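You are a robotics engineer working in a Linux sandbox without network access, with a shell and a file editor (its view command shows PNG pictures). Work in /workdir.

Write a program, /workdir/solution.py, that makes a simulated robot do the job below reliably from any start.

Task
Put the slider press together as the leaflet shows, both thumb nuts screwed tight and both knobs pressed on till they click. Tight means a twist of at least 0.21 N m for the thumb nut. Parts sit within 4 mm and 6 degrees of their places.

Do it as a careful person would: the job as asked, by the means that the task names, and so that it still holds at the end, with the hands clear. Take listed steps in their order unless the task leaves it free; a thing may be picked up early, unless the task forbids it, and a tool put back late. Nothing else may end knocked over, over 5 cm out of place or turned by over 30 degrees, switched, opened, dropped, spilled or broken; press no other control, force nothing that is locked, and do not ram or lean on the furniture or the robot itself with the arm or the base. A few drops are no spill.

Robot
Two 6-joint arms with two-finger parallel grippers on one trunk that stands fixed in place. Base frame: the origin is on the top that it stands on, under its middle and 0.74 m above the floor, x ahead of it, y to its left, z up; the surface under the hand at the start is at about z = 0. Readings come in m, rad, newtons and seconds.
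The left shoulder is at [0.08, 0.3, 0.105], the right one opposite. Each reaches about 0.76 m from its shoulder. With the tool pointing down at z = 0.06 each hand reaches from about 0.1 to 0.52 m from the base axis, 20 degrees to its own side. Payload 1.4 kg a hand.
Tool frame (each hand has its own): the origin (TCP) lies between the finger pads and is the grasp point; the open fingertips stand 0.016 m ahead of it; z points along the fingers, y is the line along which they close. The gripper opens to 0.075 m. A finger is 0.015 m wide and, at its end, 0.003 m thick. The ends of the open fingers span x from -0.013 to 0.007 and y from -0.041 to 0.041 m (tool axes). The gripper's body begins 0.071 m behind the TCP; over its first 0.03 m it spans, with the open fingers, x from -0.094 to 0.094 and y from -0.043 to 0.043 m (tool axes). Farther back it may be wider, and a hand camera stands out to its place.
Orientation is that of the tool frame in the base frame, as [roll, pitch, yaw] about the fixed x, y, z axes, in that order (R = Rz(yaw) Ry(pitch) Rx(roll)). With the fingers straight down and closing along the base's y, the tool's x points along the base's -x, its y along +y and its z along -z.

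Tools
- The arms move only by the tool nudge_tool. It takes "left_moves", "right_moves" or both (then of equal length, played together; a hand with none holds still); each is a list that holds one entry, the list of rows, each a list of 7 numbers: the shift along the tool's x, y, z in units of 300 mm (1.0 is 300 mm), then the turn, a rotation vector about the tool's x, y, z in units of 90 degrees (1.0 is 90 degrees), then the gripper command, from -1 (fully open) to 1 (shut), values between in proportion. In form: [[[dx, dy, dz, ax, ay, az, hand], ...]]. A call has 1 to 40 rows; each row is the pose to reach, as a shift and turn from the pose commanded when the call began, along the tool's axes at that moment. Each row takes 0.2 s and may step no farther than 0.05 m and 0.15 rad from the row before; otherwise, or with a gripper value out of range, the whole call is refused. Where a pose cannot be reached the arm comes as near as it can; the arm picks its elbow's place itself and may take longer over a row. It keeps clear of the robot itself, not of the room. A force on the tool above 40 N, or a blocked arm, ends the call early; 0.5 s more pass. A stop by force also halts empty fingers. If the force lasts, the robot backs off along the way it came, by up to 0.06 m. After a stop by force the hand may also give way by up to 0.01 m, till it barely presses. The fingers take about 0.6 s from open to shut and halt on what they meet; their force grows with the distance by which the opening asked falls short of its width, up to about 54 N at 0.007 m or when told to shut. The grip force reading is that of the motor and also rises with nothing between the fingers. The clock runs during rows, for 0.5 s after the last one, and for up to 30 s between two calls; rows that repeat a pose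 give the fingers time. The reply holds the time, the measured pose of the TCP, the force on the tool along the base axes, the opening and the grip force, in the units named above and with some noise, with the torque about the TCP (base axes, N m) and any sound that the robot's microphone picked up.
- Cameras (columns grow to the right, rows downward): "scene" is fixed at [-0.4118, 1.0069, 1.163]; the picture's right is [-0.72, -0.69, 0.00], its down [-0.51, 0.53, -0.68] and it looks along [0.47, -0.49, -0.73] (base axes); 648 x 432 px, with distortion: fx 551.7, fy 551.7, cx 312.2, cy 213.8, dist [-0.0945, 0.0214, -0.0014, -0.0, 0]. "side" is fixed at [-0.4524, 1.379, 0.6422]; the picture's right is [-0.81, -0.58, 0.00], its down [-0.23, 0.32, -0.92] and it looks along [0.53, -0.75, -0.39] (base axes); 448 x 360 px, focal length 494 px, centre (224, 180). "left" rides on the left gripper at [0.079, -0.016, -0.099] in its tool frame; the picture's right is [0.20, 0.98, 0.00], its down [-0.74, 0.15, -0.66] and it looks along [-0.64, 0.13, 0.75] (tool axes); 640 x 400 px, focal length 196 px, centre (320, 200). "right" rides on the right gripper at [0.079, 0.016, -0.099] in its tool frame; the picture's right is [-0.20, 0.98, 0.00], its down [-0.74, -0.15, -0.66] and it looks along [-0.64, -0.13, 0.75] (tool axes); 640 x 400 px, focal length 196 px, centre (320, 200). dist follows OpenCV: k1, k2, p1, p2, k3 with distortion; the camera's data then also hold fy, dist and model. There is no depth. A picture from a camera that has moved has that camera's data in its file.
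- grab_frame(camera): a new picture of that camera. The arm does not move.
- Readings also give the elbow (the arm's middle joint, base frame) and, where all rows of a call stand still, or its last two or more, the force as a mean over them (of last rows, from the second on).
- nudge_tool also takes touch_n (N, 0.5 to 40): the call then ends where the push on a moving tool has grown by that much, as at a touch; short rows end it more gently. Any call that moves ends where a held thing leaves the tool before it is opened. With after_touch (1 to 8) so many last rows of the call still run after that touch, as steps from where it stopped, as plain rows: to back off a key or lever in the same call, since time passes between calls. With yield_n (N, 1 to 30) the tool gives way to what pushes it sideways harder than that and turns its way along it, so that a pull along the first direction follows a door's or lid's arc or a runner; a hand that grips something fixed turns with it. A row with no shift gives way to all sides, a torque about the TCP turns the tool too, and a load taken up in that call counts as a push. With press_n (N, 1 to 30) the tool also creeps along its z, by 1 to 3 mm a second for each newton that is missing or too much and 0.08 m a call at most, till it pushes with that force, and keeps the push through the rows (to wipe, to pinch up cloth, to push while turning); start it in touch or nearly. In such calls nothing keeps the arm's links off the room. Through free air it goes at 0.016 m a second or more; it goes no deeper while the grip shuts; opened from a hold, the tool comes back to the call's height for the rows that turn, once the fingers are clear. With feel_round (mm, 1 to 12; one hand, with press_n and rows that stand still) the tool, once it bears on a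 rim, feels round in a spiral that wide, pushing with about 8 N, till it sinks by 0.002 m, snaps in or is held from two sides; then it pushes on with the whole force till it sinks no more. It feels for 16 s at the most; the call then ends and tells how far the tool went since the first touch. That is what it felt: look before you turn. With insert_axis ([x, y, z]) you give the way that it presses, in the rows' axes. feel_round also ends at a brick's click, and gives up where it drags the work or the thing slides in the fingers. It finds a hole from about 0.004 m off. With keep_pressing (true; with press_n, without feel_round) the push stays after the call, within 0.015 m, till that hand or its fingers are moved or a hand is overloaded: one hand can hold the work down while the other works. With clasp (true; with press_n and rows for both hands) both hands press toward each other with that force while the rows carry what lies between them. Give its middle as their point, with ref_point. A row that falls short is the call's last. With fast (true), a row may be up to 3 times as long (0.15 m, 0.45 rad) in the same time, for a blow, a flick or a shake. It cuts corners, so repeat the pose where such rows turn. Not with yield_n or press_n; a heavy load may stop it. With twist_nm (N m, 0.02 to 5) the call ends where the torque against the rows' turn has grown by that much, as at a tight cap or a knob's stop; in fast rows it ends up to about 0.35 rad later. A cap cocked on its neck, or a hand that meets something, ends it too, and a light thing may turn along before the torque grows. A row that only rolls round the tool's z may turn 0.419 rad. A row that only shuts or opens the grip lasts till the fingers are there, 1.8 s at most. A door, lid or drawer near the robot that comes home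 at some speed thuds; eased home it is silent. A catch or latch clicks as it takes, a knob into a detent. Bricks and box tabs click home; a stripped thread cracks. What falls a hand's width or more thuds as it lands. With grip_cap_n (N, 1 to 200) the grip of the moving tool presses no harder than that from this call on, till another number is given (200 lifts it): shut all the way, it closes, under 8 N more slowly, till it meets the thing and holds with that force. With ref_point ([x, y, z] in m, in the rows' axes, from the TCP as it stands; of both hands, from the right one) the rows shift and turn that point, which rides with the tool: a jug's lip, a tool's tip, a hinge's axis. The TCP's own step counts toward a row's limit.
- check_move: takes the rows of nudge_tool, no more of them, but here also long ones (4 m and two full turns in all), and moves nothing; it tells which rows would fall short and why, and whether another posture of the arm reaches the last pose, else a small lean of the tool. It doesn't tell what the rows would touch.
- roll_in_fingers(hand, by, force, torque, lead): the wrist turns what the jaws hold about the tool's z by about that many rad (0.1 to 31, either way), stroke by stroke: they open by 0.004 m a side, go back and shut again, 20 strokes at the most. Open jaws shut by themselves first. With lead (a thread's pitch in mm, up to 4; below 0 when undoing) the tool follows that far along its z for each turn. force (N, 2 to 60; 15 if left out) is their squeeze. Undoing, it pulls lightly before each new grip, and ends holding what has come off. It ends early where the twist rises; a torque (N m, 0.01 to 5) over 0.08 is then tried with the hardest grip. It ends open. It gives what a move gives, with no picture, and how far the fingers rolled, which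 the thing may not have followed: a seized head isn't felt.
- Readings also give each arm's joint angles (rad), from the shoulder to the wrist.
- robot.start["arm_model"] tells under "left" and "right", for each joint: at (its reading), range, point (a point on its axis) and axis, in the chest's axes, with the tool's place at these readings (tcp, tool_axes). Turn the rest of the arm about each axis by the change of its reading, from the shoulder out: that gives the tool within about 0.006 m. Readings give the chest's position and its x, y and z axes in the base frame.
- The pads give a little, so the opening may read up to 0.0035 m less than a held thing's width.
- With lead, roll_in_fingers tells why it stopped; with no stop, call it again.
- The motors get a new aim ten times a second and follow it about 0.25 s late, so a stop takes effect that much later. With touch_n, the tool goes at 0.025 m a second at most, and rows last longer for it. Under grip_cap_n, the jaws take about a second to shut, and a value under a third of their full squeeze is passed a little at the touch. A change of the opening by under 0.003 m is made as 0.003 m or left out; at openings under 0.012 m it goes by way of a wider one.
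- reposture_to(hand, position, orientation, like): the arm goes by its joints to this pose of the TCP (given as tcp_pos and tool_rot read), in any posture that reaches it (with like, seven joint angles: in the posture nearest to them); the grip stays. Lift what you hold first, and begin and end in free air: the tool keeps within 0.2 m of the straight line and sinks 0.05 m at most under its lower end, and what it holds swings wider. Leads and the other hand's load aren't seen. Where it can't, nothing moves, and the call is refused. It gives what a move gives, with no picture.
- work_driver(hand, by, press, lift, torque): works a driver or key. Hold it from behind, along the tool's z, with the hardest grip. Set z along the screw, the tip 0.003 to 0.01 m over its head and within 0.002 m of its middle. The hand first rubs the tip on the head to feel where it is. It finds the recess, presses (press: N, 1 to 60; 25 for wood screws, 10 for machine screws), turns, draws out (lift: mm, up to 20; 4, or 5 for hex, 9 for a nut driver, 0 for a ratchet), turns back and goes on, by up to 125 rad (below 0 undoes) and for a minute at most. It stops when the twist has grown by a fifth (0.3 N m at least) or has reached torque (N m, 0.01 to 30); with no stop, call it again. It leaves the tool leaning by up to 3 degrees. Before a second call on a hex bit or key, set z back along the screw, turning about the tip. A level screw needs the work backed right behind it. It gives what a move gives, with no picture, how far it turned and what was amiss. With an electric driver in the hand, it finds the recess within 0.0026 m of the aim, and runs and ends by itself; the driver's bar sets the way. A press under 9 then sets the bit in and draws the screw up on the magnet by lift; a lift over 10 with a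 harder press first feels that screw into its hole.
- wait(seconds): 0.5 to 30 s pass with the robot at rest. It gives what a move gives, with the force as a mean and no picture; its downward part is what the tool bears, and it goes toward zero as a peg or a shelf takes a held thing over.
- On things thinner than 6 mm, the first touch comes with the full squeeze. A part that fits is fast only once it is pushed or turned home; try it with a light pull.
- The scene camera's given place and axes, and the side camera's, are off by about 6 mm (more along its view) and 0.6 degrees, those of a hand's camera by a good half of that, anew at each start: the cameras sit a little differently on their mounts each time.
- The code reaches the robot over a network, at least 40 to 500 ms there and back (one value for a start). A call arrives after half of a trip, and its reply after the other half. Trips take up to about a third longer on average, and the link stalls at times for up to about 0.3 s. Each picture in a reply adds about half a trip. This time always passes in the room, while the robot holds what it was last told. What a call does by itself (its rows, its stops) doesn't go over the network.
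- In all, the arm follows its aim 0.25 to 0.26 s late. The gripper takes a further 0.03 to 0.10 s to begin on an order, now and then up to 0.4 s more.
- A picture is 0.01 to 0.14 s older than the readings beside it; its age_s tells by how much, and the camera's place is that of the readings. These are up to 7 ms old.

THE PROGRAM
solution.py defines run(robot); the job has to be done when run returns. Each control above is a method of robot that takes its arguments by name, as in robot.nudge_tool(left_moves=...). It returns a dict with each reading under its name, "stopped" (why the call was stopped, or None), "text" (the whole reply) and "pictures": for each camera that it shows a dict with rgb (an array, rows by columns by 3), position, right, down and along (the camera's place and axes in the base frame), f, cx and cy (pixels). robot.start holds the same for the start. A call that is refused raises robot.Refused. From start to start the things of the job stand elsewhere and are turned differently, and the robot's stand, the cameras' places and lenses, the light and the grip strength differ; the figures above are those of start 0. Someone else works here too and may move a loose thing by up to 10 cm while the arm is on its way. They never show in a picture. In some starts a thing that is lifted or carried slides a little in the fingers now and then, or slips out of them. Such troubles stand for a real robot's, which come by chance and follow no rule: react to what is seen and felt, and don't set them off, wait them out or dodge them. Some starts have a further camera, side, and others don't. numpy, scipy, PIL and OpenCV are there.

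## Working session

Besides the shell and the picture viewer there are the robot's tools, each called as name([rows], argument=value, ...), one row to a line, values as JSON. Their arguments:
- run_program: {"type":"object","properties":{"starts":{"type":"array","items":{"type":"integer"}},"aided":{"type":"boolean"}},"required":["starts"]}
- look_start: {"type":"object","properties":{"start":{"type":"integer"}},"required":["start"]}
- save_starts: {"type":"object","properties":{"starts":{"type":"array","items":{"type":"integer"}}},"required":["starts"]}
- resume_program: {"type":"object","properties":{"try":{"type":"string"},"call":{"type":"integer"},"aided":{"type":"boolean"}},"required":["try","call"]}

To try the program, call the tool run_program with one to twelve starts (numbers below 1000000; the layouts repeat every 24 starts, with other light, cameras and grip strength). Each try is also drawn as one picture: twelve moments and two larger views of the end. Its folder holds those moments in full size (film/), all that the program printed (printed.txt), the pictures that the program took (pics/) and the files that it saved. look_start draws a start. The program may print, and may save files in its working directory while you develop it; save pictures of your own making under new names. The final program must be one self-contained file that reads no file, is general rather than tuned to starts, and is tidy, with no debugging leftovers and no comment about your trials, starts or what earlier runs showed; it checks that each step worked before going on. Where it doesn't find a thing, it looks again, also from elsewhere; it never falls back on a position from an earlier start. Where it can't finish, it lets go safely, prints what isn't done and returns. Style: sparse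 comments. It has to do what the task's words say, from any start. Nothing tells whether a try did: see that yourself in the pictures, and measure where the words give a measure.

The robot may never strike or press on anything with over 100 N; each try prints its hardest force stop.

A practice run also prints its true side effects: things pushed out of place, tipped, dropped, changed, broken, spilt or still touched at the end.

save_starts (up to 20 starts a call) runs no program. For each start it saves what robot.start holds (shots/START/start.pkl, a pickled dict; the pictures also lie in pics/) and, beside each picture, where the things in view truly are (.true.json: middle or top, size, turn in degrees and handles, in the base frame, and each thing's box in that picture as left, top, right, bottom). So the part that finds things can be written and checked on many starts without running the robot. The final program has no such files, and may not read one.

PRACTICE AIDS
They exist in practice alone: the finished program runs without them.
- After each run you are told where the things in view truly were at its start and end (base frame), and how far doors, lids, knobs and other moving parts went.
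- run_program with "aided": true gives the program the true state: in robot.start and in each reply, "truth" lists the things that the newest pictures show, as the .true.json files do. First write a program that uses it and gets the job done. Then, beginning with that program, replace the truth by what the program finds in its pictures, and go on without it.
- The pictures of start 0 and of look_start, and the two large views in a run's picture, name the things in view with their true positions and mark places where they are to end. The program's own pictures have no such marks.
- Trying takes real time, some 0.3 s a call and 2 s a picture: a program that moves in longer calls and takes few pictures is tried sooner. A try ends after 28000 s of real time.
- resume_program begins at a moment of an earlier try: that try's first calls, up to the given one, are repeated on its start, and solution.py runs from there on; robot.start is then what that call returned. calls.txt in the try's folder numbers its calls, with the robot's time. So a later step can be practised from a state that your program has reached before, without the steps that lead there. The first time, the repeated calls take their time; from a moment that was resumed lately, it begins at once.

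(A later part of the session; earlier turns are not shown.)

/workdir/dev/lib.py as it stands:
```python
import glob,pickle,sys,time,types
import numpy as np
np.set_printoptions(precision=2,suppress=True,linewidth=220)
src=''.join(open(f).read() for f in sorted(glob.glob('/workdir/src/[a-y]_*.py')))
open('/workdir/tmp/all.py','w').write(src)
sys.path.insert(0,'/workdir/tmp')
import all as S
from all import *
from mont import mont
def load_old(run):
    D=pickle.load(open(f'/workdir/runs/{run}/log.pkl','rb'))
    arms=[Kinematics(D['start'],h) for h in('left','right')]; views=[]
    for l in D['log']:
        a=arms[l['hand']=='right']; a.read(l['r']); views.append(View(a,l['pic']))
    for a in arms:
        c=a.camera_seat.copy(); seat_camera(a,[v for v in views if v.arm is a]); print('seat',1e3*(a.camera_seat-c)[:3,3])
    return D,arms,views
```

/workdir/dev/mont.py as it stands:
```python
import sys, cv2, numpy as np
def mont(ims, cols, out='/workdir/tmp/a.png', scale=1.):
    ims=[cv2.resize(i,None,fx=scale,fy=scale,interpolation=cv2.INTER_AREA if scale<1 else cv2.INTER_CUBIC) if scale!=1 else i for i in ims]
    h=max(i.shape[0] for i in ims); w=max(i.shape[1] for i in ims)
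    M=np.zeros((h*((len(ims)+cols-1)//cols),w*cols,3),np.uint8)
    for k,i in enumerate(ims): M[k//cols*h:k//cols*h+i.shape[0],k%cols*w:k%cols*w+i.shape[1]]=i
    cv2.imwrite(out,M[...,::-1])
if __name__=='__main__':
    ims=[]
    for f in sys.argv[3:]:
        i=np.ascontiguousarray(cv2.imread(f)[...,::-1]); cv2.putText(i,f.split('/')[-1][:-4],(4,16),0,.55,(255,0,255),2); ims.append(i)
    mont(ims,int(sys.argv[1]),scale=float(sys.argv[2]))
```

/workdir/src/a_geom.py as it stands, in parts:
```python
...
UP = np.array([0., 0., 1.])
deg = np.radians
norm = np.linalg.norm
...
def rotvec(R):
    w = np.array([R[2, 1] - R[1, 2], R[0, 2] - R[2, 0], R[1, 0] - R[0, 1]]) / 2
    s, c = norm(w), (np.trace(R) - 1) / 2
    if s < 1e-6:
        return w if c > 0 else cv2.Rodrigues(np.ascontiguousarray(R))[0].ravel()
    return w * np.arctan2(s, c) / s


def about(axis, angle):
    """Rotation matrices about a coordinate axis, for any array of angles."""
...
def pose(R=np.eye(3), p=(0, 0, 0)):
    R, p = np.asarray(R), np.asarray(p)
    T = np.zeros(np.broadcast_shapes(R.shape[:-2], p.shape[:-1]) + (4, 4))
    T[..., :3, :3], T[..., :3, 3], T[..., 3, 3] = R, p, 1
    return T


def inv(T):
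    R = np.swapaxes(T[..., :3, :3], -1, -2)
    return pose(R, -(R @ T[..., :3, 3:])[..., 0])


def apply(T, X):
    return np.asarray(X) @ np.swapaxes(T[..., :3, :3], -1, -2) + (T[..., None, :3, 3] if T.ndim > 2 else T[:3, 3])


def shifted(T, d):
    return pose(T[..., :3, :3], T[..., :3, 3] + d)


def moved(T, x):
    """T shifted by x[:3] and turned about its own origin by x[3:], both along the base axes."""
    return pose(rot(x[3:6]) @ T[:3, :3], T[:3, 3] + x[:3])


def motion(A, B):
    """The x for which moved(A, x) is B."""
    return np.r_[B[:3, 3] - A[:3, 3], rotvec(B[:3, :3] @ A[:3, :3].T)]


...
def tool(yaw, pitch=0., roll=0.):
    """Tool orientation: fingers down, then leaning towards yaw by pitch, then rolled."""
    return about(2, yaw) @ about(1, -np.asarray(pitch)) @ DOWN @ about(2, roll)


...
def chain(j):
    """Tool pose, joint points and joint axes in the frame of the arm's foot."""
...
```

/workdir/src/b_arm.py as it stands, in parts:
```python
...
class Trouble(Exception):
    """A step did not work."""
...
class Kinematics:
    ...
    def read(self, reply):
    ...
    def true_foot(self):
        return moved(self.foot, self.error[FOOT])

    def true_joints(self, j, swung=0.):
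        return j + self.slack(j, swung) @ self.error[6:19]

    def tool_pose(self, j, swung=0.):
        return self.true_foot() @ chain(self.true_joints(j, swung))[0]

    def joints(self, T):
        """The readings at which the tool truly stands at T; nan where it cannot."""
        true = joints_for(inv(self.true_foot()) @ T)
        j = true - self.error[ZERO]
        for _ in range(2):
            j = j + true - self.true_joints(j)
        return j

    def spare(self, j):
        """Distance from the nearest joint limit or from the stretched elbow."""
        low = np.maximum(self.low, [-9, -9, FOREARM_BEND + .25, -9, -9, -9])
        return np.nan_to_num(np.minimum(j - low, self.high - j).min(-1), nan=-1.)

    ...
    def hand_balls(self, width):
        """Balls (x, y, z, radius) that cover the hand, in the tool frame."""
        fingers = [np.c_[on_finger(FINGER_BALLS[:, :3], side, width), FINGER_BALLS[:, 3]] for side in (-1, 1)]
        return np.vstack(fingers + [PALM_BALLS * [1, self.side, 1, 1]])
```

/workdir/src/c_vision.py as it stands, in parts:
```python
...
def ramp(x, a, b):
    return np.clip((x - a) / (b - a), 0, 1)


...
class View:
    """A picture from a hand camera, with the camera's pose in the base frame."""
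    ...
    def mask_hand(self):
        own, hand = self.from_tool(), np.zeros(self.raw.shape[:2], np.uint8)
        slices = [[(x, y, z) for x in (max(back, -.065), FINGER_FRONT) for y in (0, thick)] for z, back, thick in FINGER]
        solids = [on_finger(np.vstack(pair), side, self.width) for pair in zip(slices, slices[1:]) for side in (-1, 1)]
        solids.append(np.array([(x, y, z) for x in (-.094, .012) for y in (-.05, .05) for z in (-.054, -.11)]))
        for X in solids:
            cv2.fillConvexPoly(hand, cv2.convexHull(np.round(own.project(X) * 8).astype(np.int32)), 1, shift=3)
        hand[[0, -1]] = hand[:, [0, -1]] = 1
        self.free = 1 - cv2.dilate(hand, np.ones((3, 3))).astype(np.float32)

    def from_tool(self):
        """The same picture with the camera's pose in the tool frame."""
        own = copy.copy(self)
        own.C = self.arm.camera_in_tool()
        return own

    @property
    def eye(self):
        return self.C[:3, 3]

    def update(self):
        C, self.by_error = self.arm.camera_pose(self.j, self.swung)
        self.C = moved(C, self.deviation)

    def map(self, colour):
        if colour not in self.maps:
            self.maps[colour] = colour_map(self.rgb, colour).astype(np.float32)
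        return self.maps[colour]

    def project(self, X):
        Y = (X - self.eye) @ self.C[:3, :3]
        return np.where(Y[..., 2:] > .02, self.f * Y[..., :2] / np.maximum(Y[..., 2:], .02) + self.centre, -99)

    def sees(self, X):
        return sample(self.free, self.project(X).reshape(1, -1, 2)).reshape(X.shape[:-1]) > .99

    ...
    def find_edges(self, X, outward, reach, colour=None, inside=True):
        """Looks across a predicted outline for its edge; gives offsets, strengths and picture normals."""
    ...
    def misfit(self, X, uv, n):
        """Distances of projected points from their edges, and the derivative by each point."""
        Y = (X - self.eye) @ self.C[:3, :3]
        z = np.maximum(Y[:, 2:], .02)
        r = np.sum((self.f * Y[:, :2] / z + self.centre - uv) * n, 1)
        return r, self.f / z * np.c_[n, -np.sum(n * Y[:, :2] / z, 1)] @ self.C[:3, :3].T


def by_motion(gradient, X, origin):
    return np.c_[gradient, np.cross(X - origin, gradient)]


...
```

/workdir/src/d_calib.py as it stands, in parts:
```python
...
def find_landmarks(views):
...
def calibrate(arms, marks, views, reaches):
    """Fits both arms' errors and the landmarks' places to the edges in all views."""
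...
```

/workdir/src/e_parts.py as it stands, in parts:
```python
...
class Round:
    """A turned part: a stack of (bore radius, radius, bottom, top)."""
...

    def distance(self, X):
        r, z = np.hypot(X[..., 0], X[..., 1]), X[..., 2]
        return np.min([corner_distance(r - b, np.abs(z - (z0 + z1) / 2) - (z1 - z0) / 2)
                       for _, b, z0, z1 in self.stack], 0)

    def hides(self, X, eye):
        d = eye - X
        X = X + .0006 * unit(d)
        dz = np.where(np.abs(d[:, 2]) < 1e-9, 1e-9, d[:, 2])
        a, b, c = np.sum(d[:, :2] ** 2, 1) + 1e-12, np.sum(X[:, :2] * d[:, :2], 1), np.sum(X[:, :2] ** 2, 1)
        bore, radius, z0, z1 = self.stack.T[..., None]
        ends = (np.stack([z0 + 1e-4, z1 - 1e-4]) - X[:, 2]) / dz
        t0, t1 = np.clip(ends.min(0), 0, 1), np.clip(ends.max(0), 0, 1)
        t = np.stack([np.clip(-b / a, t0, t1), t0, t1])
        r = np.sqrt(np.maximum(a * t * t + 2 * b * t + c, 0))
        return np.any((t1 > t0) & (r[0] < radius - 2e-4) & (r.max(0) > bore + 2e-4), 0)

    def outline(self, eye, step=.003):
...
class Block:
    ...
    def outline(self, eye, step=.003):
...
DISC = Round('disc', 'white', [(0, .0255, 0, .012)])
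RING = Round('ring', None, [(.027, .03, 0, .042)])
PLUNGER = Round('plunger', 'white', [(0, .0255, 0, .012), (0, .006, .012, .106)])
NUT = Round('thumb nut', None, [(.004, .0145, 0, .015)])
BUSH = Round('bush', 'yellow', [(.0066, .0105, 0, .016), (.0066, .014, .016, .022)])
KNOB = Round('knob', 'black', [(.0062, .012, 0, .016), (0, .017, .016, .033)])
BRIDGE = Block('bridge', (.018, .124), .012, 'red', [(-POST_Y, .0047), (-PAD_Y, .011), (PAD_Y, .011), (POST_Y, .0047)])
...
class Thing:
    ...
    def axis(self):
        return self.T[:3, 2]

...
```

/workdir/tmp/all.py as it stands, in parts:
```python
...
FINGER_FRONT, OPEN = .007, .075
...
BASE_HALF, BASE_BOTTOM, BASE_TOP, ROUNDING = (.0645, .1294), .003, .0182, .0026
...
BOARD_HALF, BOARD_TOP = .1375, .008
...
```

View /workdir/tmp/a.png

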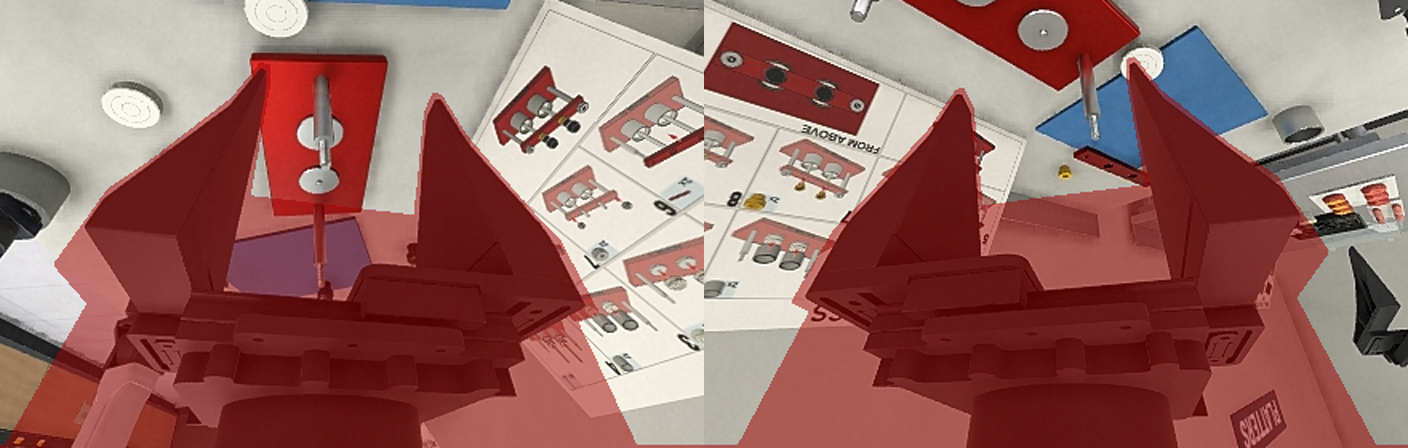

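```bash
cd /workdir; python3 - <<'E'
p='src/c_vision.py'; s=open(p).read()
s=s.replace('''        solids.append(np.array([(x, y, z) for x in (-.094, .012) for y in (-.05, .05) for z in (-.054, -.11)]))
''','''        solids.append(np.array([(x, y, z) for x, z in ((-.094, -.076), (.01, -.058), (.01, -.11)) for y in (-.043, .043)]))
''')
open(p,'w').write(s)
E
cat > src/f_world.py <<'E'


# ---------------------------------------------------------------- collisions

WALL_X = .77
MAST = Round('mast', None, [(0, .055, 0, .8)])
FOOT_PLATE = Block('foot plate', (.04, .1), .02)
PLATE = Block('base plate', BASE_HALF, BASE_TOP)


class World:
    """Everything that the arms must keep clear of."""

    def __init__(self):
        self.arms = []
        self.fixed = [Thing(MAST, np.eye(4))]
        self.parts = []

    @property
    def things(self):
        return self.fixed + self.parts

    def gaps(self, X, radii=0., ignore=(), reach=.05):
        """Distances of balls from the room and the things in it; exact up to reach."""
        radii = np.broadcast_to(radii, X.shape[:-1])
        gap = np.minimum(X[..., 2], WALL_X - X[..., 0]) - radii
        x, y, z = (np.ascontiguousarray(c) for c in np.moveaxis(X, -1, 0))
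        for thing in self.things:
            if thing not in ignore:
                (x0, y0, _), (x1, y1, z1) = thing.bounds
                near = np.maximum(np.maximum(np.maximum(x0 - x, x - x1), np.maximum(y0 - y, y - y1)), z - z1) < radii + reach
                if near.any():
                    gap[near] = np.minimum(gap[near], thing.distance(X[near]) - radii[near])
        return gap


def capsule_distance(X, a, b):
    d = b - a
    t = np.clip(np.sum((X - a) * d, -1, keepdims=True) / np.sum(d * d, -1, keepdims=True), 0, 1)
    return norm(X - a - t * d, axis=-1)


class Body(Kinematics):
    """An arm's shape, and ways through the room for it."""

    def __init__(self, start, name, world):
        super().__init__(start, name)
        self.world = world
        self.held, self.in_hand = None, None
        world.arms.append(self)
        world.fixed.append(Thing(FOOT_PLATE, self.foot))

    def skeleton(self, j):
        T, points, _ = chain(self.true_joints(j))
        return self.true_foot() @ T, apply(self.true_foot(), points)

    def clearance(self, j, width, ignore=(), load=None, reach=.05):
        """The least gap between the arm, with the load's points (tool frame), and anything else."""
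        T, P = self.skeleton(np.atleast_2d(j))
        hand = self.hand_balls(width)
        if load is not None:
            hand = np.vstack([hand, np.c_[load, np.zeros(len(load))]])
        s = np.linspace(1, 0, 6, endpoint=False)[:, None]
        links = [P[:, None, k] * (1 - s) + P[:, None, k + 1] * s for k in (2, 1)]
        X = np.concatenate([apply(T, hand[:, :3])] + links, 1)
        radii = np.r_[hand[:, 3], [.048] * 12]
        gap = self.world.gaps(X, radii, (*ignore, self.held), reach)
        n = len(hand)
        for k, thickness in ((0, .055), (1, .042)):
            own = capsule_distance(X[:, :n], P[:, None, k], P[:, None, k + 1]) - thickness - radii[:n]
            gap[:, :n] = np.minimum(gap[:, :n], own)
        gap = gap.min(1)
        for other in self.world.arms:
            if other is not self:
                U, Q = other.skeleton(other.j)
                Q = np.vstack([Q[:5], apply(U, [[0, 0, -.09], [0, 0, 0]])])
                big = radii > .015
                for a, b, thickness in zip(Q, Q[1:], (.06, .05, .05, .05, .1, .1)):
                    gap = np.minimum(gap, (capsule_distance(X[:, big], a, b) - radii[big]).min(1) - thickness)
        return gap

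    def load(self):
        return None if self.held is None else apply(self.in_hand, self.held.shape.hull)

    def between(self, a, b, step):
        """Joint rows from a to b in which no part of the hand goes much farther than step."""
        probe = chain(a + (b - a) * np.linspace(0, 1, 9)[:, None])[0]
        turns = np.arccos(np.clip((np.sum(probe[1:, :3, :3] * probe[:-1, :3, :3], (1, 2)) - 1) / 2, -1, 1))
        length = 8 * np.maximum(norm(np.diff(probe[:, :3, 3], axis=0), axis=1), .36 * turns).max()
        return a + (b - a) * np.linspace(0, 1, 2 + int(length / step))[1:, None]

    def route(self, start, goal, width, ignore=(), margin=.025):
        """Joint waypoints to the goal that keep the margin, or near both ends what gap these leave."""
        load, rng = self.load(), np.random.default_rng(0)
        ends = np.array([start, goal])
        end_gaps, end_poses = self.clearance(ends, width, ignore, load), self.tool_pose(ends)
        marks = np.array([[0, 0, 0], [.085, 0, -.1], [-.09, 0, -.07]])

        def free(j):
            away = norm(apply(self.tool_pose(j), marks)[:, None] - apply(end_poses, marks), axis=-1).max(-1)
            needed = np.minimum(margin, (end_gaps - .002 + .1 * np.maximum(away - .02, 0)).min(1))
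            return self.clearance(j, width, ignore, load, margin) > needed

        nodes, known = ends, {}
        for spread in (0, .25, .5, .9):
            if spread:
                lifted = [self.joints(shifted(T, z * UP)) for T in end_poses for z in (.03, .07, .12)]
                mix = rng.choice([0, 0, .3, .5, .7, 1, 1], 80)[:, None]
                extra = start + (goal - start) * mix + spread * (rng.normal(size=(80, 6)) * [.4, .4, .5, .5, .4, 1]
                                                                 - [0, .6, .4, 0, 0, 0])
                extra = np.vstack([lifted, extra])
                extra = extra[self.spare(extra) > .02]
                nodes = np.vstack([nodes, extra[free(extra)][:30]]) if len(extra) else nodes
            cost = norm((nodes[:, None] - nodes) * [2, 2, 1.5, 1, 1, .5], axis=-1) + .1
            for _ in range(150):
                for (a, b), good in known.items():
                    if not good:
                        cost[a, b] = cost[b, a] = 0
                length, before = dijkstra(cost, indices=0, return_predecessors=True)
                if np.isinf(length[1]):
                    break
                way = [1]
                while way[0]:
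                    way.insert(0, before[way[0]])
                for a, b in zip(way, way[1:]):
                    if (a, b) not in known:
                        known[a, b] = free(self.between(nodes[a], nodes[b], .018)).all()
                    if not known[a, b]:
                        break
                else:
                    return nodes[way[1:]]
        if margin > .01:
            return self.route(start, goal, width, ignore, .008)
        raise Trouble(f'no free way for the {self.name} arm')
E
cat > src/g_motion.py <<'E'


# ---------------------------------------------------------------- motion

SHAKE = np.array([.012, .014, -.016, .016, .016, .016])


class Arm(Body):
    def __init__(self, robot, name, world):
        super().__init__(robot.start, name, world)
        self.robot = robot
        self.aim = self.j.copy()
        self.opening = OPEN
        self.reply = robot.start

    @property
    def T(self):
        return self.tool_pose(self.j, self.swung)

    def take(self, reply):
        self.reply = reply
        for arm in self.world.arms:
            arm.read(reply)
        if self.held is not None:
            self.held.T = self.T @ self.in_hand

    def play(self, path, opening=None, **options):
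        """Runs joint rows; gives the reason if they were cut short."""
        path = np.atleast_2d(path)
        openings = np.broadcast_to(self.opening if opening is None else opening, len(path))
        while len(path):
            steps = inv(chain(self.aim)[0]) @ chain(path[:40])[0]
            rows = []
            for D, width in zip(steps, openings):
                turn = rotvec(D[:3, :3])
                rows.append([*(D[:3, 3] / .3).tolist(), *(turn / (np.pi / 2)).tolist(),
                             float(np.clip(1 - 2 * width / OPEN, -1, 1))])
                if norm(turn) > 2:
                    break
            self.take(self.robot.nudge_tool(**{self.name + '_moves': [rows]}, **options))
            self.aim, self.opening = path[len(rows) - 1].copy(), openings[len(rows) - 1]
            path, openings = path[len(rows):], openings[len(rows):]
            cut = self.reply['stopped'] or next((key for key in self.reply if 'out of reach' in key), None)
            if cut or 'press_n' in options:
                self.aim = self.j.copy()
            if cut:
                return cut

    def travel(self, goal, opening=None, ignore=()):
        """Goes to the joint readings goal along a free way."""
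        opening = self.opening if opening is None else opening
        width = self.width if self.held else max(opening, self.width)
        way = [self.aim, *self.route(self.j, goal, width, ignore)]
        step = .03 if self.held else .04
        cut = self.play(np.vstack([self.between(a, b, step) for a, b in zip(way, way[1:])]), opening)
        if cut:
            raise Trouble(f'the {self.name} arm stopped on its way: {cut}')

    def settle(self, goal, within=.0006):
        """Works the joints free of their friction with a dying shake about the goal."""
        for attempt in range(3):
            centre = goal if attempt == 0 else self.aim + .7 * (goal - self.j)
            self.play([centre + SHAKE * (1 - k / 6) * (-1) ** k for k in range(7) for _ in range(2)])
            self.aim = centre.copy()
            miss = motion(self.tool_pose(goal), self.tool_pose(self.j))
            if norm(miss[:3] * [1, 1, .4]) < within:
                break
        self.aim = (self.aim + self.j) / 2

    def line(self, shift, step=.01):
        """Joint rows that shift the tool in a straight line."""
        T = self.tool_pose(self.aim)
        s = np.linspace(0, 1, 2 + int(norm(shift) / step))[1:, None]
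        path = self.joints(shifted(T, s * shift))
        return path[np.cumprod(self.spare(path) > -.001) > 0]

    def set_grip(self, opening, **options):
        self.play([self.aim] * 2, opening, **options)

    def look(self):
        return View(self, self.robot.grab_frame(camera=self.name)['pictures'][self.name])
E
python3 - <<'E'
p='/workdir/src/e_parts.py'; s=open(p).read()
s=s.replace('''    def distance(self, X):
        return self.shape.distance(apply(inv(self.T), X))
''','''    @property
    def bounds(self):
        X = apply(self.T, self.shape.hull)
        return X.min(0) - .002, X.max(0) + .002

    def distance(self, X):
        return self.shape.distance(apply(inv(self.T), X))
''')
open(p,'w').write(s)
E
```

```text
(no output)
```

```bash
cd /workdir; sed -i 's/        self.aim = (self.aim + self.j) \/ 2/        self.aim = goal.copy()/' src/g_motion.py
cat > src/h_fit.py <<'E'


# ---------------------------------------------------------------- measuring parts

def find_outline(thing, view, reach, others=()):
    """The thing's outline points (own frame) with their edges in the picture, and how many could be seen."""
    X, m = thing.shape.outline(apply(inv(thing.T), view.eye), max(.002, norm(thing.middle - view.eye) / 70))
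    W = apply(thing.T, X)
    uv, n, strength, seen = view.find_edges(W, m @ thing.T[:3, :3].T, reach)
    for other in others:
        if other is not thing and other.may_hide(thing, view.eye):
            seen &= ~other.hides(W, view.eye)
    good = seen & (strength > 5)
    return X[good], uv[good], n[good], strength[good], seen.sum()


def fit(things, views, expected, spread, reaches, others=()):
    """Moves things as one body until their outlines lie on the edges in the views.

    expected is a frame on that body, whose place is known to spread along and about its own axes.
    Gives the frame's new pose.
    """
    frame = expected
    prior = np.kron(np.eye(2), expected[:3, :3].T) / np.array(spread)[:, None]
    for reach in reaches:
        found = [(thing, view, find_outline(thing, view, reach, others)) for thing in things for view in views]
        for _ in range(3):
            rows = [np.c_[prior, prior @ motion(expected, frame)]]
            for thing, view, (X, uv, n, strength, _) in found:
                W = apply(thing.T, X)
                r, g = view.misfit(W, uv, n)
                noise = max(.4, reach / 4)
                weight = np.sqrt(np.minimum(strength / 20, 1)) / (2 * noise * (1 + (r / noise / 2) ** 2))
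                rows.append(np.c_[by_motion(g, W, frame[:3, 3]), r] * weight[:, None])
            J = np.vstack(rows)
            step = moved(frame, -np.linalg.lstsq(J[:, :6], J[:, 6], rcond=None)[0]) @ inv(frame)
            frame = step @ frame
            for thing in things:
                thing.T = step @ thing.T
    return frame


def agreement(thing, views, others=()):
    """The share of the thing's visible outline that lies on edges."""
    hits, total = 0, 0
    for view in views:
        X, uv, n, strength, seen = find_outline(thing, view, 2, others)
        r = view.misfit(apply(thing.T, X), uv, n)[0]
        hits, total = hits + np.sum(np.exp(-(r / .9) ** 2) * ramp(strength, 3, 12)), total + seen
    return hits / max(total, 20)
E
python3 - <<'E'
p='/workdir/src/e_parts.py'; s=open(p).read()
s=s.replace('''    def hides(self, X, eye):
        back = inv(self.T)
''','''    def may_hide(self, other, eye):
        size = sum(np.hypot(t.shape.radius, t.shape.height / 2) for t in (self, other))
        return capsule_distance(self.middle, eye, other.middle) < size

    def hides(self, X, eye):
        back = inv(self.T)
''')
open(p,'w').write(s)
E
cat > src/j_plan.py <<'E'


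# ---------------------------------------------------------------- grasps

ANCHOR = np.array([0, 0, .01])
HOVER = .03
# Where the fingers' ends may take each part: height on its axis, width there and a cost.
HOLDS = {
    DISC: [(.0085, .051, 0), (.0105, .051, .2), (.0025, .051, .3)],
    RING: [(.026, .06, 0), (.034, .06, .3)],
    PLUNGER: [(.07, .012, 0), (.09, .012, .3), (.035, .012, .5)],
    BRIDGE: [(.0085, .036, 0), (.0105, .036, .2)],
    NUT: [(.009, .029, 0), (.011, .029, .2)],
    BUSH: [(.019, .028, 0), (.005, .021, .2)],
    KNOB: [(.023, .034, 0)],
}


class Grasps:
    """All ways to hold a shape: tool poses in its frame, by hold and by spin about its axis."""

    def __init__(self, shape):
        pitches = deg(np.arange(-180, 180, 7.5))
        self.height, self.width, cost = np.repeat(np.array(HOLDS[shape]), len(pitches), 0).T
        self.pitch = np.tile(pitches, len(HOLDS[shape]))
        self.cost = cost / 2
        self.spins = deg(np.arange(0, 360, 180 if shape is BRIDGE else 10))
        self.poses = pose(tool(self.spins, self.pitch[:, None]), self.height[:, None, None] * UP) @ pose(p=-ANCHOR)


GRASPS = {shape: Grasps(shape) for shape in HOLDS}


def grasp_costs(arm, part, T, rise=HOVER, gap=.016):
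    """The cost of every grasp of the part standing at T, coming from rise above; inf where it fails."""
    grasps, was = GRASPS[part.shape], part.T
    poses = T @ grasps.poses
    cost = np.full(poses.shape[:2], np.inf)
    index = np.nonzero(poses[..., 2, 2] < -.3)
    poses = poses[index]
    path = np.stack([arm.joints(shifted(poses, z * UP)) for z in np.linspace(0, rise, 2 + int(rise / .025))], 1)
    spare = arm.spare(path).min(1)
    good = (spare > .04) & (np.abs(path[..., 4]).max(1) < 1.)
    room = np.where(good, 1., 0)
    part.T = T
    widths = np.minimum(grasps.width[index[0]] + gap, OPEN)
    for width in np.unique(widths):
        for k in range(path.shape[1]):
            these = np.nonzero((room > .001) & (widths == width))[0]
            if len(these):
                room[these] = np.minimum(room[these], arm.clearance(path[these, k], width, reach=.012, part=part))
    part.T = was
    j = path[:, 0]
    effort = (3 * (1 + poses[:, 2, 2]) + .3 * j[:, 4] ** 2 + .05 * j[:, 5] ** 2 + .5 * ramp(spare, .2, .04)
              + .6 * ramp(j[:, 2], 1.2, .5) + 1.5 * ramp(room, .008, 0) + grasps.cost[index[0]])
    cost[index] = np.where(room > .001, effort, np.inf)
    return cost
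E
python3 - <<'E'
p='/workdir/src/f_world.py'; s=open(p).read()
print(s[s.index('    def clearance'):s.index('    def load')])
E
```

```text
    def clearance(self, j, width, ignore=(), load=None, reach=.05):
        """The least gap between the arm, with the load's points (tool frame), and anything else."""
        T, P = self.skeleton(np.atleast_2d(j))
        hand = self.hand_balls(width)
        if load is not None:
            hand = np.vstack([hand, np.c_[load, np.zeros(len(load))]])
        s = np.linspace(1, 0, 6, endpoint=False)[:, None]
        links = [P[:, None, k] * (1 - s) + P[:, None, k + 1] * s for k in (2, 1)]
        X = np.concatenate([apply(T, hand[:, :3])] + links, 1)
        radii = np.r_[hand[:, 3], [.048] * 12]
        gap = self.world.gaps(X, radii, (*ignore, self.held), reach)
        n = len(hand)
        for k, thickness in ((0, .055), (1, .042)):
            own = capsule_distance(X[:, :n], P[:, None, k], P[:, None, k + 1]) - thickness - radii[:n]
            gap[:, :n] = np.minimum(gap[:, :n], own)
        gap = gap.min(1)
        for other in self.world.arms:
            if other is not self:
                U, Q = other.skeleton(other.j)
                Q = np.vstack([Q[:5], apply(U, [[0, 0, -.09], [0, 0, 0]])])
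                big = radii > .015
                for a, b, thickness in zip(Q, Q[1:], (.06, .05, .05, .05, .1, .1)):
                    gap = np.minimum(gap, (capsule_distance(X[:, big], a, b) - radii[big]).min(1) - thickness)
        return gap
```

```bash
cd /workdir/dev; cat > t_leaf.py <<'E'
from lib import *
import json
ims=[]
for run in('005_start17','007_start20'):
    D,arms,views=load_old(run); marks=find_landmarks(views); calibrate(arms,marks,views,(30,20,12,6,3,3))
    tr=list({tuple(t['centre']):t for l in D['log'] for t in l['truth']}.values())
    B=[t for t in tr if t['name']=='press base'][0]; G=marks[0].T@inv(pose(p=[*B['centre'][:2],0]))
    L=[t for t in tr if t['name']=='leaflet']
    print(L)
    if not L: continue
    L=L[0]; T=G@pose(about(2,deg(L['yaw']+90)),[*L['centre'][:2],0])
    E=[]
    for y in(-.21,.21):
        for a,b in(((-.0965,y,0),(.0965,y,0)),((-.0965,y,0),(.0965,y,.265)),((-.0965,y,0),(-.0965,0,0)),((.0965,y,.265),(.0965,0,.265)),((.0965,y,0),(.0965,y,.265))):
            E.append(np.linspace(a,b,20))
    X=apply(T,np.vstack(E)); sc=[]
    for v in views:
        im=v.raw.copy()
        for u in v.project(X): cv2.circle(im,tuple(np.round(u).astype(int).tolist()),1,(0,200,0),-1)
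        sc.append((-v.sees(X).sum(),len(sc),im))
    ims+=[s[2] for s in sorted(sc)[:2]]
mont(ims,2)
for s in range(40):
    import glob
    tr=[t for f in glob.glob(f'/workdir/shots/{s}/pics/*.true.json') for t in (lambda d:d if isinstance(d,list) else d.get('things',d))(json.load(open(f)))]
    L=[t for t in tr if t['name']=='leaflet'];B=[t for t in tr if t['name']=='press base']
    if L: print(s,B[0]['centre'],L[0]['centre'],L[0]['yaw'],L[0]['size'])
E
python3 t_leaf.py
```

```text
seat [1.47 1.03 0.74]
seat [ 2.55 -1.92 -1.91]
[{'name': 'leaflet', 'centre': [0.613, 0.011, 0.133], 'size': [0.42, 0.193, 0.265], 'yaw': -90.0, 'tilt': 0, 'foot_top_z': [0.0, 0.265]}]
seat [ 1.03 -0.47 -2.57]
seat [-1.08  4.34 -4.38]
[{'name': 'leaflet', 'centre': [0.651, 0.029, 0.133], 'size': [0.42, 0.193, 0.265], 'yaw': -92.0, 'tilt': 0, 'foot_top_z': [0.0, 0.265]}]
0 [0.358, 0.25, 0.065] [0.658, 0.232, 0.133] -86.0 [0.42, 0.193, 0.265]
6 [0.358, 0.3, 0.065] [0.659, 0.314, 0.133] -92.0 [0.42, 0.193, 0.265]
13 [0.358, 0.3, 0.065] [0.666, 0.294, 0.133] -89.0 [0.42, 0.193, 0.265]
14 [0.358, -0.15, 0.065] [0.636, -0.24, 0.133] -80.0 [0.42, 0.193, 0.265]
18 [0.258, 0.25, 0.065] [0.568, 0.249, 0.133] -90.0 [0.42, 0.193, 0.265]
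23 [0.358, 0.25, 0.065] [0.616, 0.197, 0.133] -88.0 [0.42, 0.193, 0.265]
24 [0.358, 0.25, 0.065] [0.658, 0.232, 0.133] -86.0 [0.42, 0.193, 0.265]
30 [0.358, 0.3, 0.065] [0.659, 0.314, 0.133] -92.0 [0.42, 0.193, 0.265]
36 [0.358, 0.05, 0.065] [0.668, 0.056, 0.133] -89.0 [0.42, 0.193, 0.265]
37 [0.358, 0.3, 0.065] [0.666, 0.294, 0.133] -89.0 [0.42, 0.193, 0.265]
38 [0.358, -0.15, 0.065] [0.636, -0.24, 0.133] -80.0 [0.42, 0.193, 0.265]
```

View /workdir/tmp/a.png

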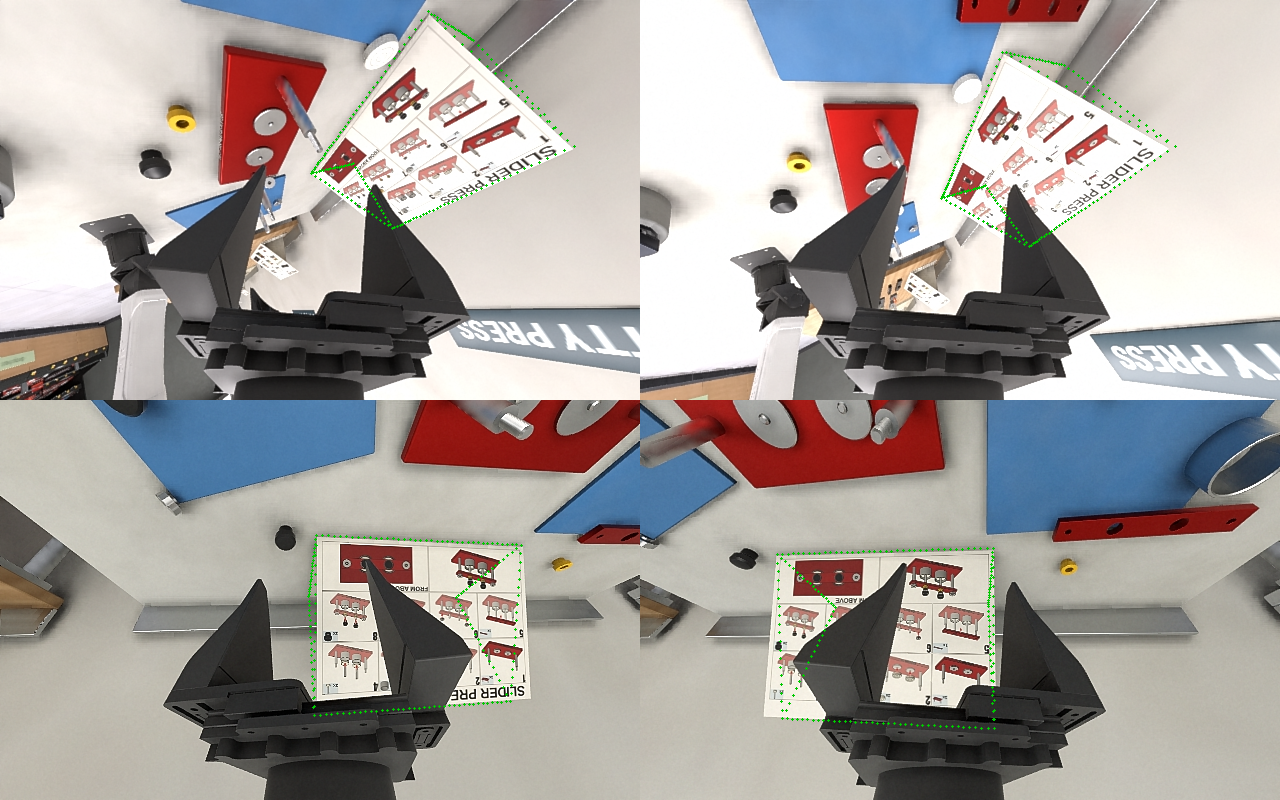

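```bash
cd /workdir; python3 - <<'E'
p='/workdir/src/f_world.py'; s=open(p).read()
s=s.replace('''                U, Q = other.skeleton(other.j)
''','''                U, Q = other.skeleton(other.parked)
''')
s=s.replace('''        self.held, self.in_hand = None, None
''','''        self.held, self.in_hand = None, None
        self.parked = np.array([self.side * 1.3, -.1, 1.55, 1., 0, 0])
''')
s=s.replace('''PLATE = Block('base plate', BASE_HALF, BASE_TOP)
''','''PLATE = Block('base plate', BASE_HALF, BASE_TOP)
BOARD = Block('board', (.14, .14), BOARD_TOP)
LEAFLET, LEAFLET_SLOPE = Block('leaflet', (.162, .21), .1), deg(55.3)
''')
open(p,'w').write(s)
p='/workdir/src/j_plan.py'; s=open(p).read()
s=s[:s.index('def grasp_costs')]+'''def grasp_costs(arm, part, T, rise=HOVER, gap=.016):
    """The cost of every grasp of the part standing at T, coming from rise above; inf where it fails."""
    grasps, was = GRASPS[part.shape], part.T
    poses = T @ grasps.poses
    cost = np.full(poses.shape[:2], np.inf)
    index = np.nonzero(poses[..., 2, 2] < -.3)
    poses = poses[index]
    levels = np.r_[0, np.linspace(.008, rise, 2 + int(rise / .035))]
    path = np.stack([arm.joints(shifted(poses, z * UP)) for z in levels], 1)
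    spare = arm.spare(path).min(1)
    good = (spare > .04) & (np.abs(path[..., 4]).max(1) < 1.)
    room = np.ones(len(poses))
    part.T = T
    widths = np.minimum(grasps.width[index[0]] + gap, OPEN)
    for width in np.unique(widths):
        for k in range(len(levels)):
            these = np.nonzero(good & (widths == width))[0]
            if len(these):
                free = arm.clearance(path[these, k], width, reach=.01)
                good[these] = free > (.0015 if k else .001)
                room[these] = np.minimum(room[these], free if k else 1)
    part.T = was
    j = path[:, 0]
    effort = (3 * (1 + poses[:, 2, 2]) + .3 * j[:, 4] ** 2 + .05 * j[:, 5] ** 2 + .5 * ramp(spare, .2, .04)
              + .6 * ramp(j[:, 2], 1.2, .5) + 1.5 * ramp(room, gap / 2.2, 0) + grasps.cost[index[0]])
    cost[index] = np.where(good, effort, np.inf)
    return cost
'''
open(p,'w').write(s)
E
cat > dev/build.py <<'E'
import glob,sys
src=''.join(open(f).read() for f in sorted(glob.glob('/workdir/src/[a-y]_*.py')))
for f in sys.argv[1:]: src+='\n\n'+open(f).read()
open('/workdir/solution.py','w').write(src); compile(src,'s','exec'); print(len(src.splitlines()),'lines')
E
cat > dev/e5.py <<'E'
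def run(robot):
    np.set_printoptions(precision=2,suppress=True,linewidth=200)
    W=World(); A=[Arm(robot,n,W) for n in('left','right')]; rng=np.random.default_rng(0)
    for a in A:
        a.play(a.line(.04*UP,.03))
        a.travel(a.parked); print(a.T[:3,3],1e3*(a.j-a.aim))
    a=A[1]
    for j0 in (a.joints(pose(tool(-.3,.3,.5),[.36,-.42,.17])),a.joints(pose(tool(-.6,.7),[.5,-.58,.15]))):
        a.travel(j0); a.settle(j0,.0003)
        for f,n,rep in ((0,1,2),(.4,6,2),(.6,6,2),(1,6,2),(1.6,8,2),(.6,12,1),(1,12,1),(1.6,16,1),(1,14,2)):
            E=[]
            for t in range(9):
                a.play([j0+rng.uniform(-.025,.025,6)]*2)
                a.play([j0+f*SHAKE*(1-k/n)*(-1)**k for k in range(n+1) for _ in range(rep)])
                E.append(np.r_[a.j-j0,motion(a.tool_pose(j0),a.tool_pose(a.j))[:3]]*1e3)
            print(f,n,rep,'sd',np.std(E,0),'mean',np.mean(E,0)[6:])
E
python3 dev/build.py dev/e5.py; cd dev; python3 -c "
from lib import *
print(chain(np.array([1.3,-.1,1.55,1.,0,0])))"
```

```text
1048 lines
(array([[-0.21, -0.96,  0.17,  0.09],
       [-0.74,  0.27,  0.61,  0.34],
       [-0.64,  0.  , -0.77,  0.24],
       [ 0.  ,  0.  ,  0.  ,  1.  ]]), array([[ 0.  ,  0.  ,  0.  ],
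       [ 0.01,  0.02,  0.1 ],
       [-0.  , -0.01,  0.37],
       [ 0.06,  0.22,  0.46],
       [ 0.07,  0.27,  0.4 ],
       [ 0.07,  0.27,  0.4 ]]), array([[ 0.  ,  0.  ,  1.  ],
       [-0.96,  0.27,  0.  ],
       [-0.96,  0.27,  0.  ],
       [-0.96,  0.27,  0.  ],
       [ 0.21,  0.74,  0.64],
       [-0.17, -0.61,  0.77]]))
```

run_program(starts=[20], aided=true)

```text
start 20: the program ran to its end; ended at 818 s after 336 calls; force stops 0; side effects: none; picture: runs/010_start20/film.png
truly, at the start (base frame, m): press bridge middle [0.522, 0.459, 0.014], turned -90.0 degrees; forming disc middle [0.321, 0.224, 0.013], turned 94.0 degrees; forming ring middle [0.437, 0.489, 0.029], turned -90.0 degrees; plunger middle [0.186, 0.023, 0.053], turned -158.0 degrees; guide bush middle [0.355, 0.349, 0.019], turned 178.0 degrees; forming disc middle [0.17, 0.117, 0.006], turned -171.0 degrees; forming ring middle [0.223, 0.549, 0.021], turned -153.0 degrees; plunger middle [0.156, -0.336, 0.053], turned -73.0 degrees; guide bush middle [0.606, 0.38, 0.011], turned 87.0 degrees; thumb nut middle [0.488, -0.382, 0.013], turned 83.0 degrees; press knob middle [0.375, -0.356, 0.025], turned 93.0 degrees; thumb nut middle [0.17, -0.118, 0.008], turned 65.0 degrees; press knob middle [0.54, -0.23, 0.017], turned -62.0 degrees; blue board middle [0.388, 0.365, 0.004], turned -90.0 degrees; blue board middle [0.321, -0.283, 0.004], turned -74.0 degrees; press base middle [0.358, 0.05, 0.065], turned -90.0 degrees
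truly, at the end (base frame, m): press bridge middle [0.522, 0.459, 0.014], turned -90.0 degrees; forming disc middle [0.321, 0.224, 0.013], turned 94.0 degrees; forming ring middle [0.437, 0.489, 0.029], turned -90.0 degrees; plunger middle [0.186, 0.023, 0.053], turned -158.0 degrees; guide bush middle [0.355, 0.349, 0.019], turned 178.0 degrees; forming disc middle [0.17, 0.117, 0.006], turned -171.0 degrees; forming ring middle [0.223, 0.549, 0.021], turned -153.0 degrees; plunger middle [0.156, -0.336, 0.053], turned -73.0 degrees; guide bush middle [0.606, 0.38, 0.011], turned 87.0 degrees; thumb nut middle [0.488, -0.382, 0.013], turned 83.0 degrees; press knob middle [0.375, -0.356, 0.025], turned 93.0 degrees; thumb nut middle [0.17, -0.118, 0.008], turned 65.0 degrees; press knob middle [0.54, -0.23, 0.017], turned -62.0 degrees; blue board middle [0.321, -0.283, 0.004], turned -74.0 degrees; blue board middle [0.388, 0.365, 0.004], turned -90.0 degrees
[0.15 0.64 0.24] [-0.37  6.69 -4.28  3.62  0.16 -4.88]
[ 0.15 -0.64  0.24] [-5.21  4.46 -3.87  6.89  1.75  3.24]
0 1 2 sd [2.1  5.92 5.78 4.16 2.54 4.14 1.11 0.79 2.22] mean [ 0.    0.42 -0.53]
0.4 6 2 sd [0.94 2.48 2.03 1.44 1.02 1.85 0.43 0.37 0.54] mean [-0.22 -0.64 -0.58]
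0.6 6 2 sd [1.21 1.93 1.91 1.56 2.14 2.08 0.43 0.23 0.26] mean [ 0.01 -0.94 -0.85]
1 6 2 sd [2.26 1.68 2.95 2.45 3.02 2.1  0.62 0.42 0.37] mean [-0.36 -0.82 -0.81]
1.6 8 2 sd [1.77 2.13 2.95 2.18 2.01 1.41 0.42 0.57 0.35] mean [-0.53 -0.58 -0.81]
0.6 12 1 sd [1.2  1.03 1.68 2.08 1.23 1.98 0.27 0.35 0.33] mean [-0.29 -0.95 -0.33]
1 12 1 sd [0.88 1.54 2.16 1.2  1.29 0.76 0.3  0.22 0.24] mean [-0.19 -0.91 -0.09]
1.6 16 1 sd [1.23 1.84 2.54 1.64 0.69 1.58 0.43 0.56 0.38] mean [-0.01 -0.76  0.09]
1 14 2 sd [1.17 1.89 2.25 1.59 2.45 2.24 0.39 0.33 0.28] mean [ 0.09 -1.14  0.01]
0 1 2 sd [1.9  5.97 2.75 4.03 3.31 2.72 1.06 0.84 2.41] mean [-0.2  -0.53  0.58]
0.4 6 2 sd [0.66 1.51 2.76 2.26 1.62 1.62 0.42 0.39 0.57] mean [-0.31 -0.14 -0.11]
0.6 6 2 sd [1.07 2.02 3.9  3.08 2.1  1.68 0.26 0.28 1.14] mean [-0.13  0.08 -0.01]
1 6 2 sd [1.48 1.73 5.45 3.69 1.79 1.45 0.53 0.4  1.55] mean [-0.21 -0.18 -0.24]
1.6 8 2 sd [0.93 1.83 4.62 3.66 1.37 1.08 0.37 0.43 0.96] mean [-0.6  -0.1  -0.92]
0.6 12 1 sd [0.53 1.22 3.71 3.13 1.07 1.88 0.17 0.38 1.02] mean [-0.33 -0.05 -0.11]
1 12 1 sd [1.12 2.12 4.65 3.57 2.05 0.78 0.38 0.39 0.91] mean [-0.42 -0.15 -0.59]
1.6 16 1 sd [1.14 1.24 4.   3.42 1.91 1.25 0.4  0.5  0.78] mean [-0.4  -0.1  -0.26]
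1 14 2 sd [1.04 1.29 3.98 2.94 1.67 1.21 0.36 0.42 1.28] mean [-0.5  -0.46 -0.12]
```

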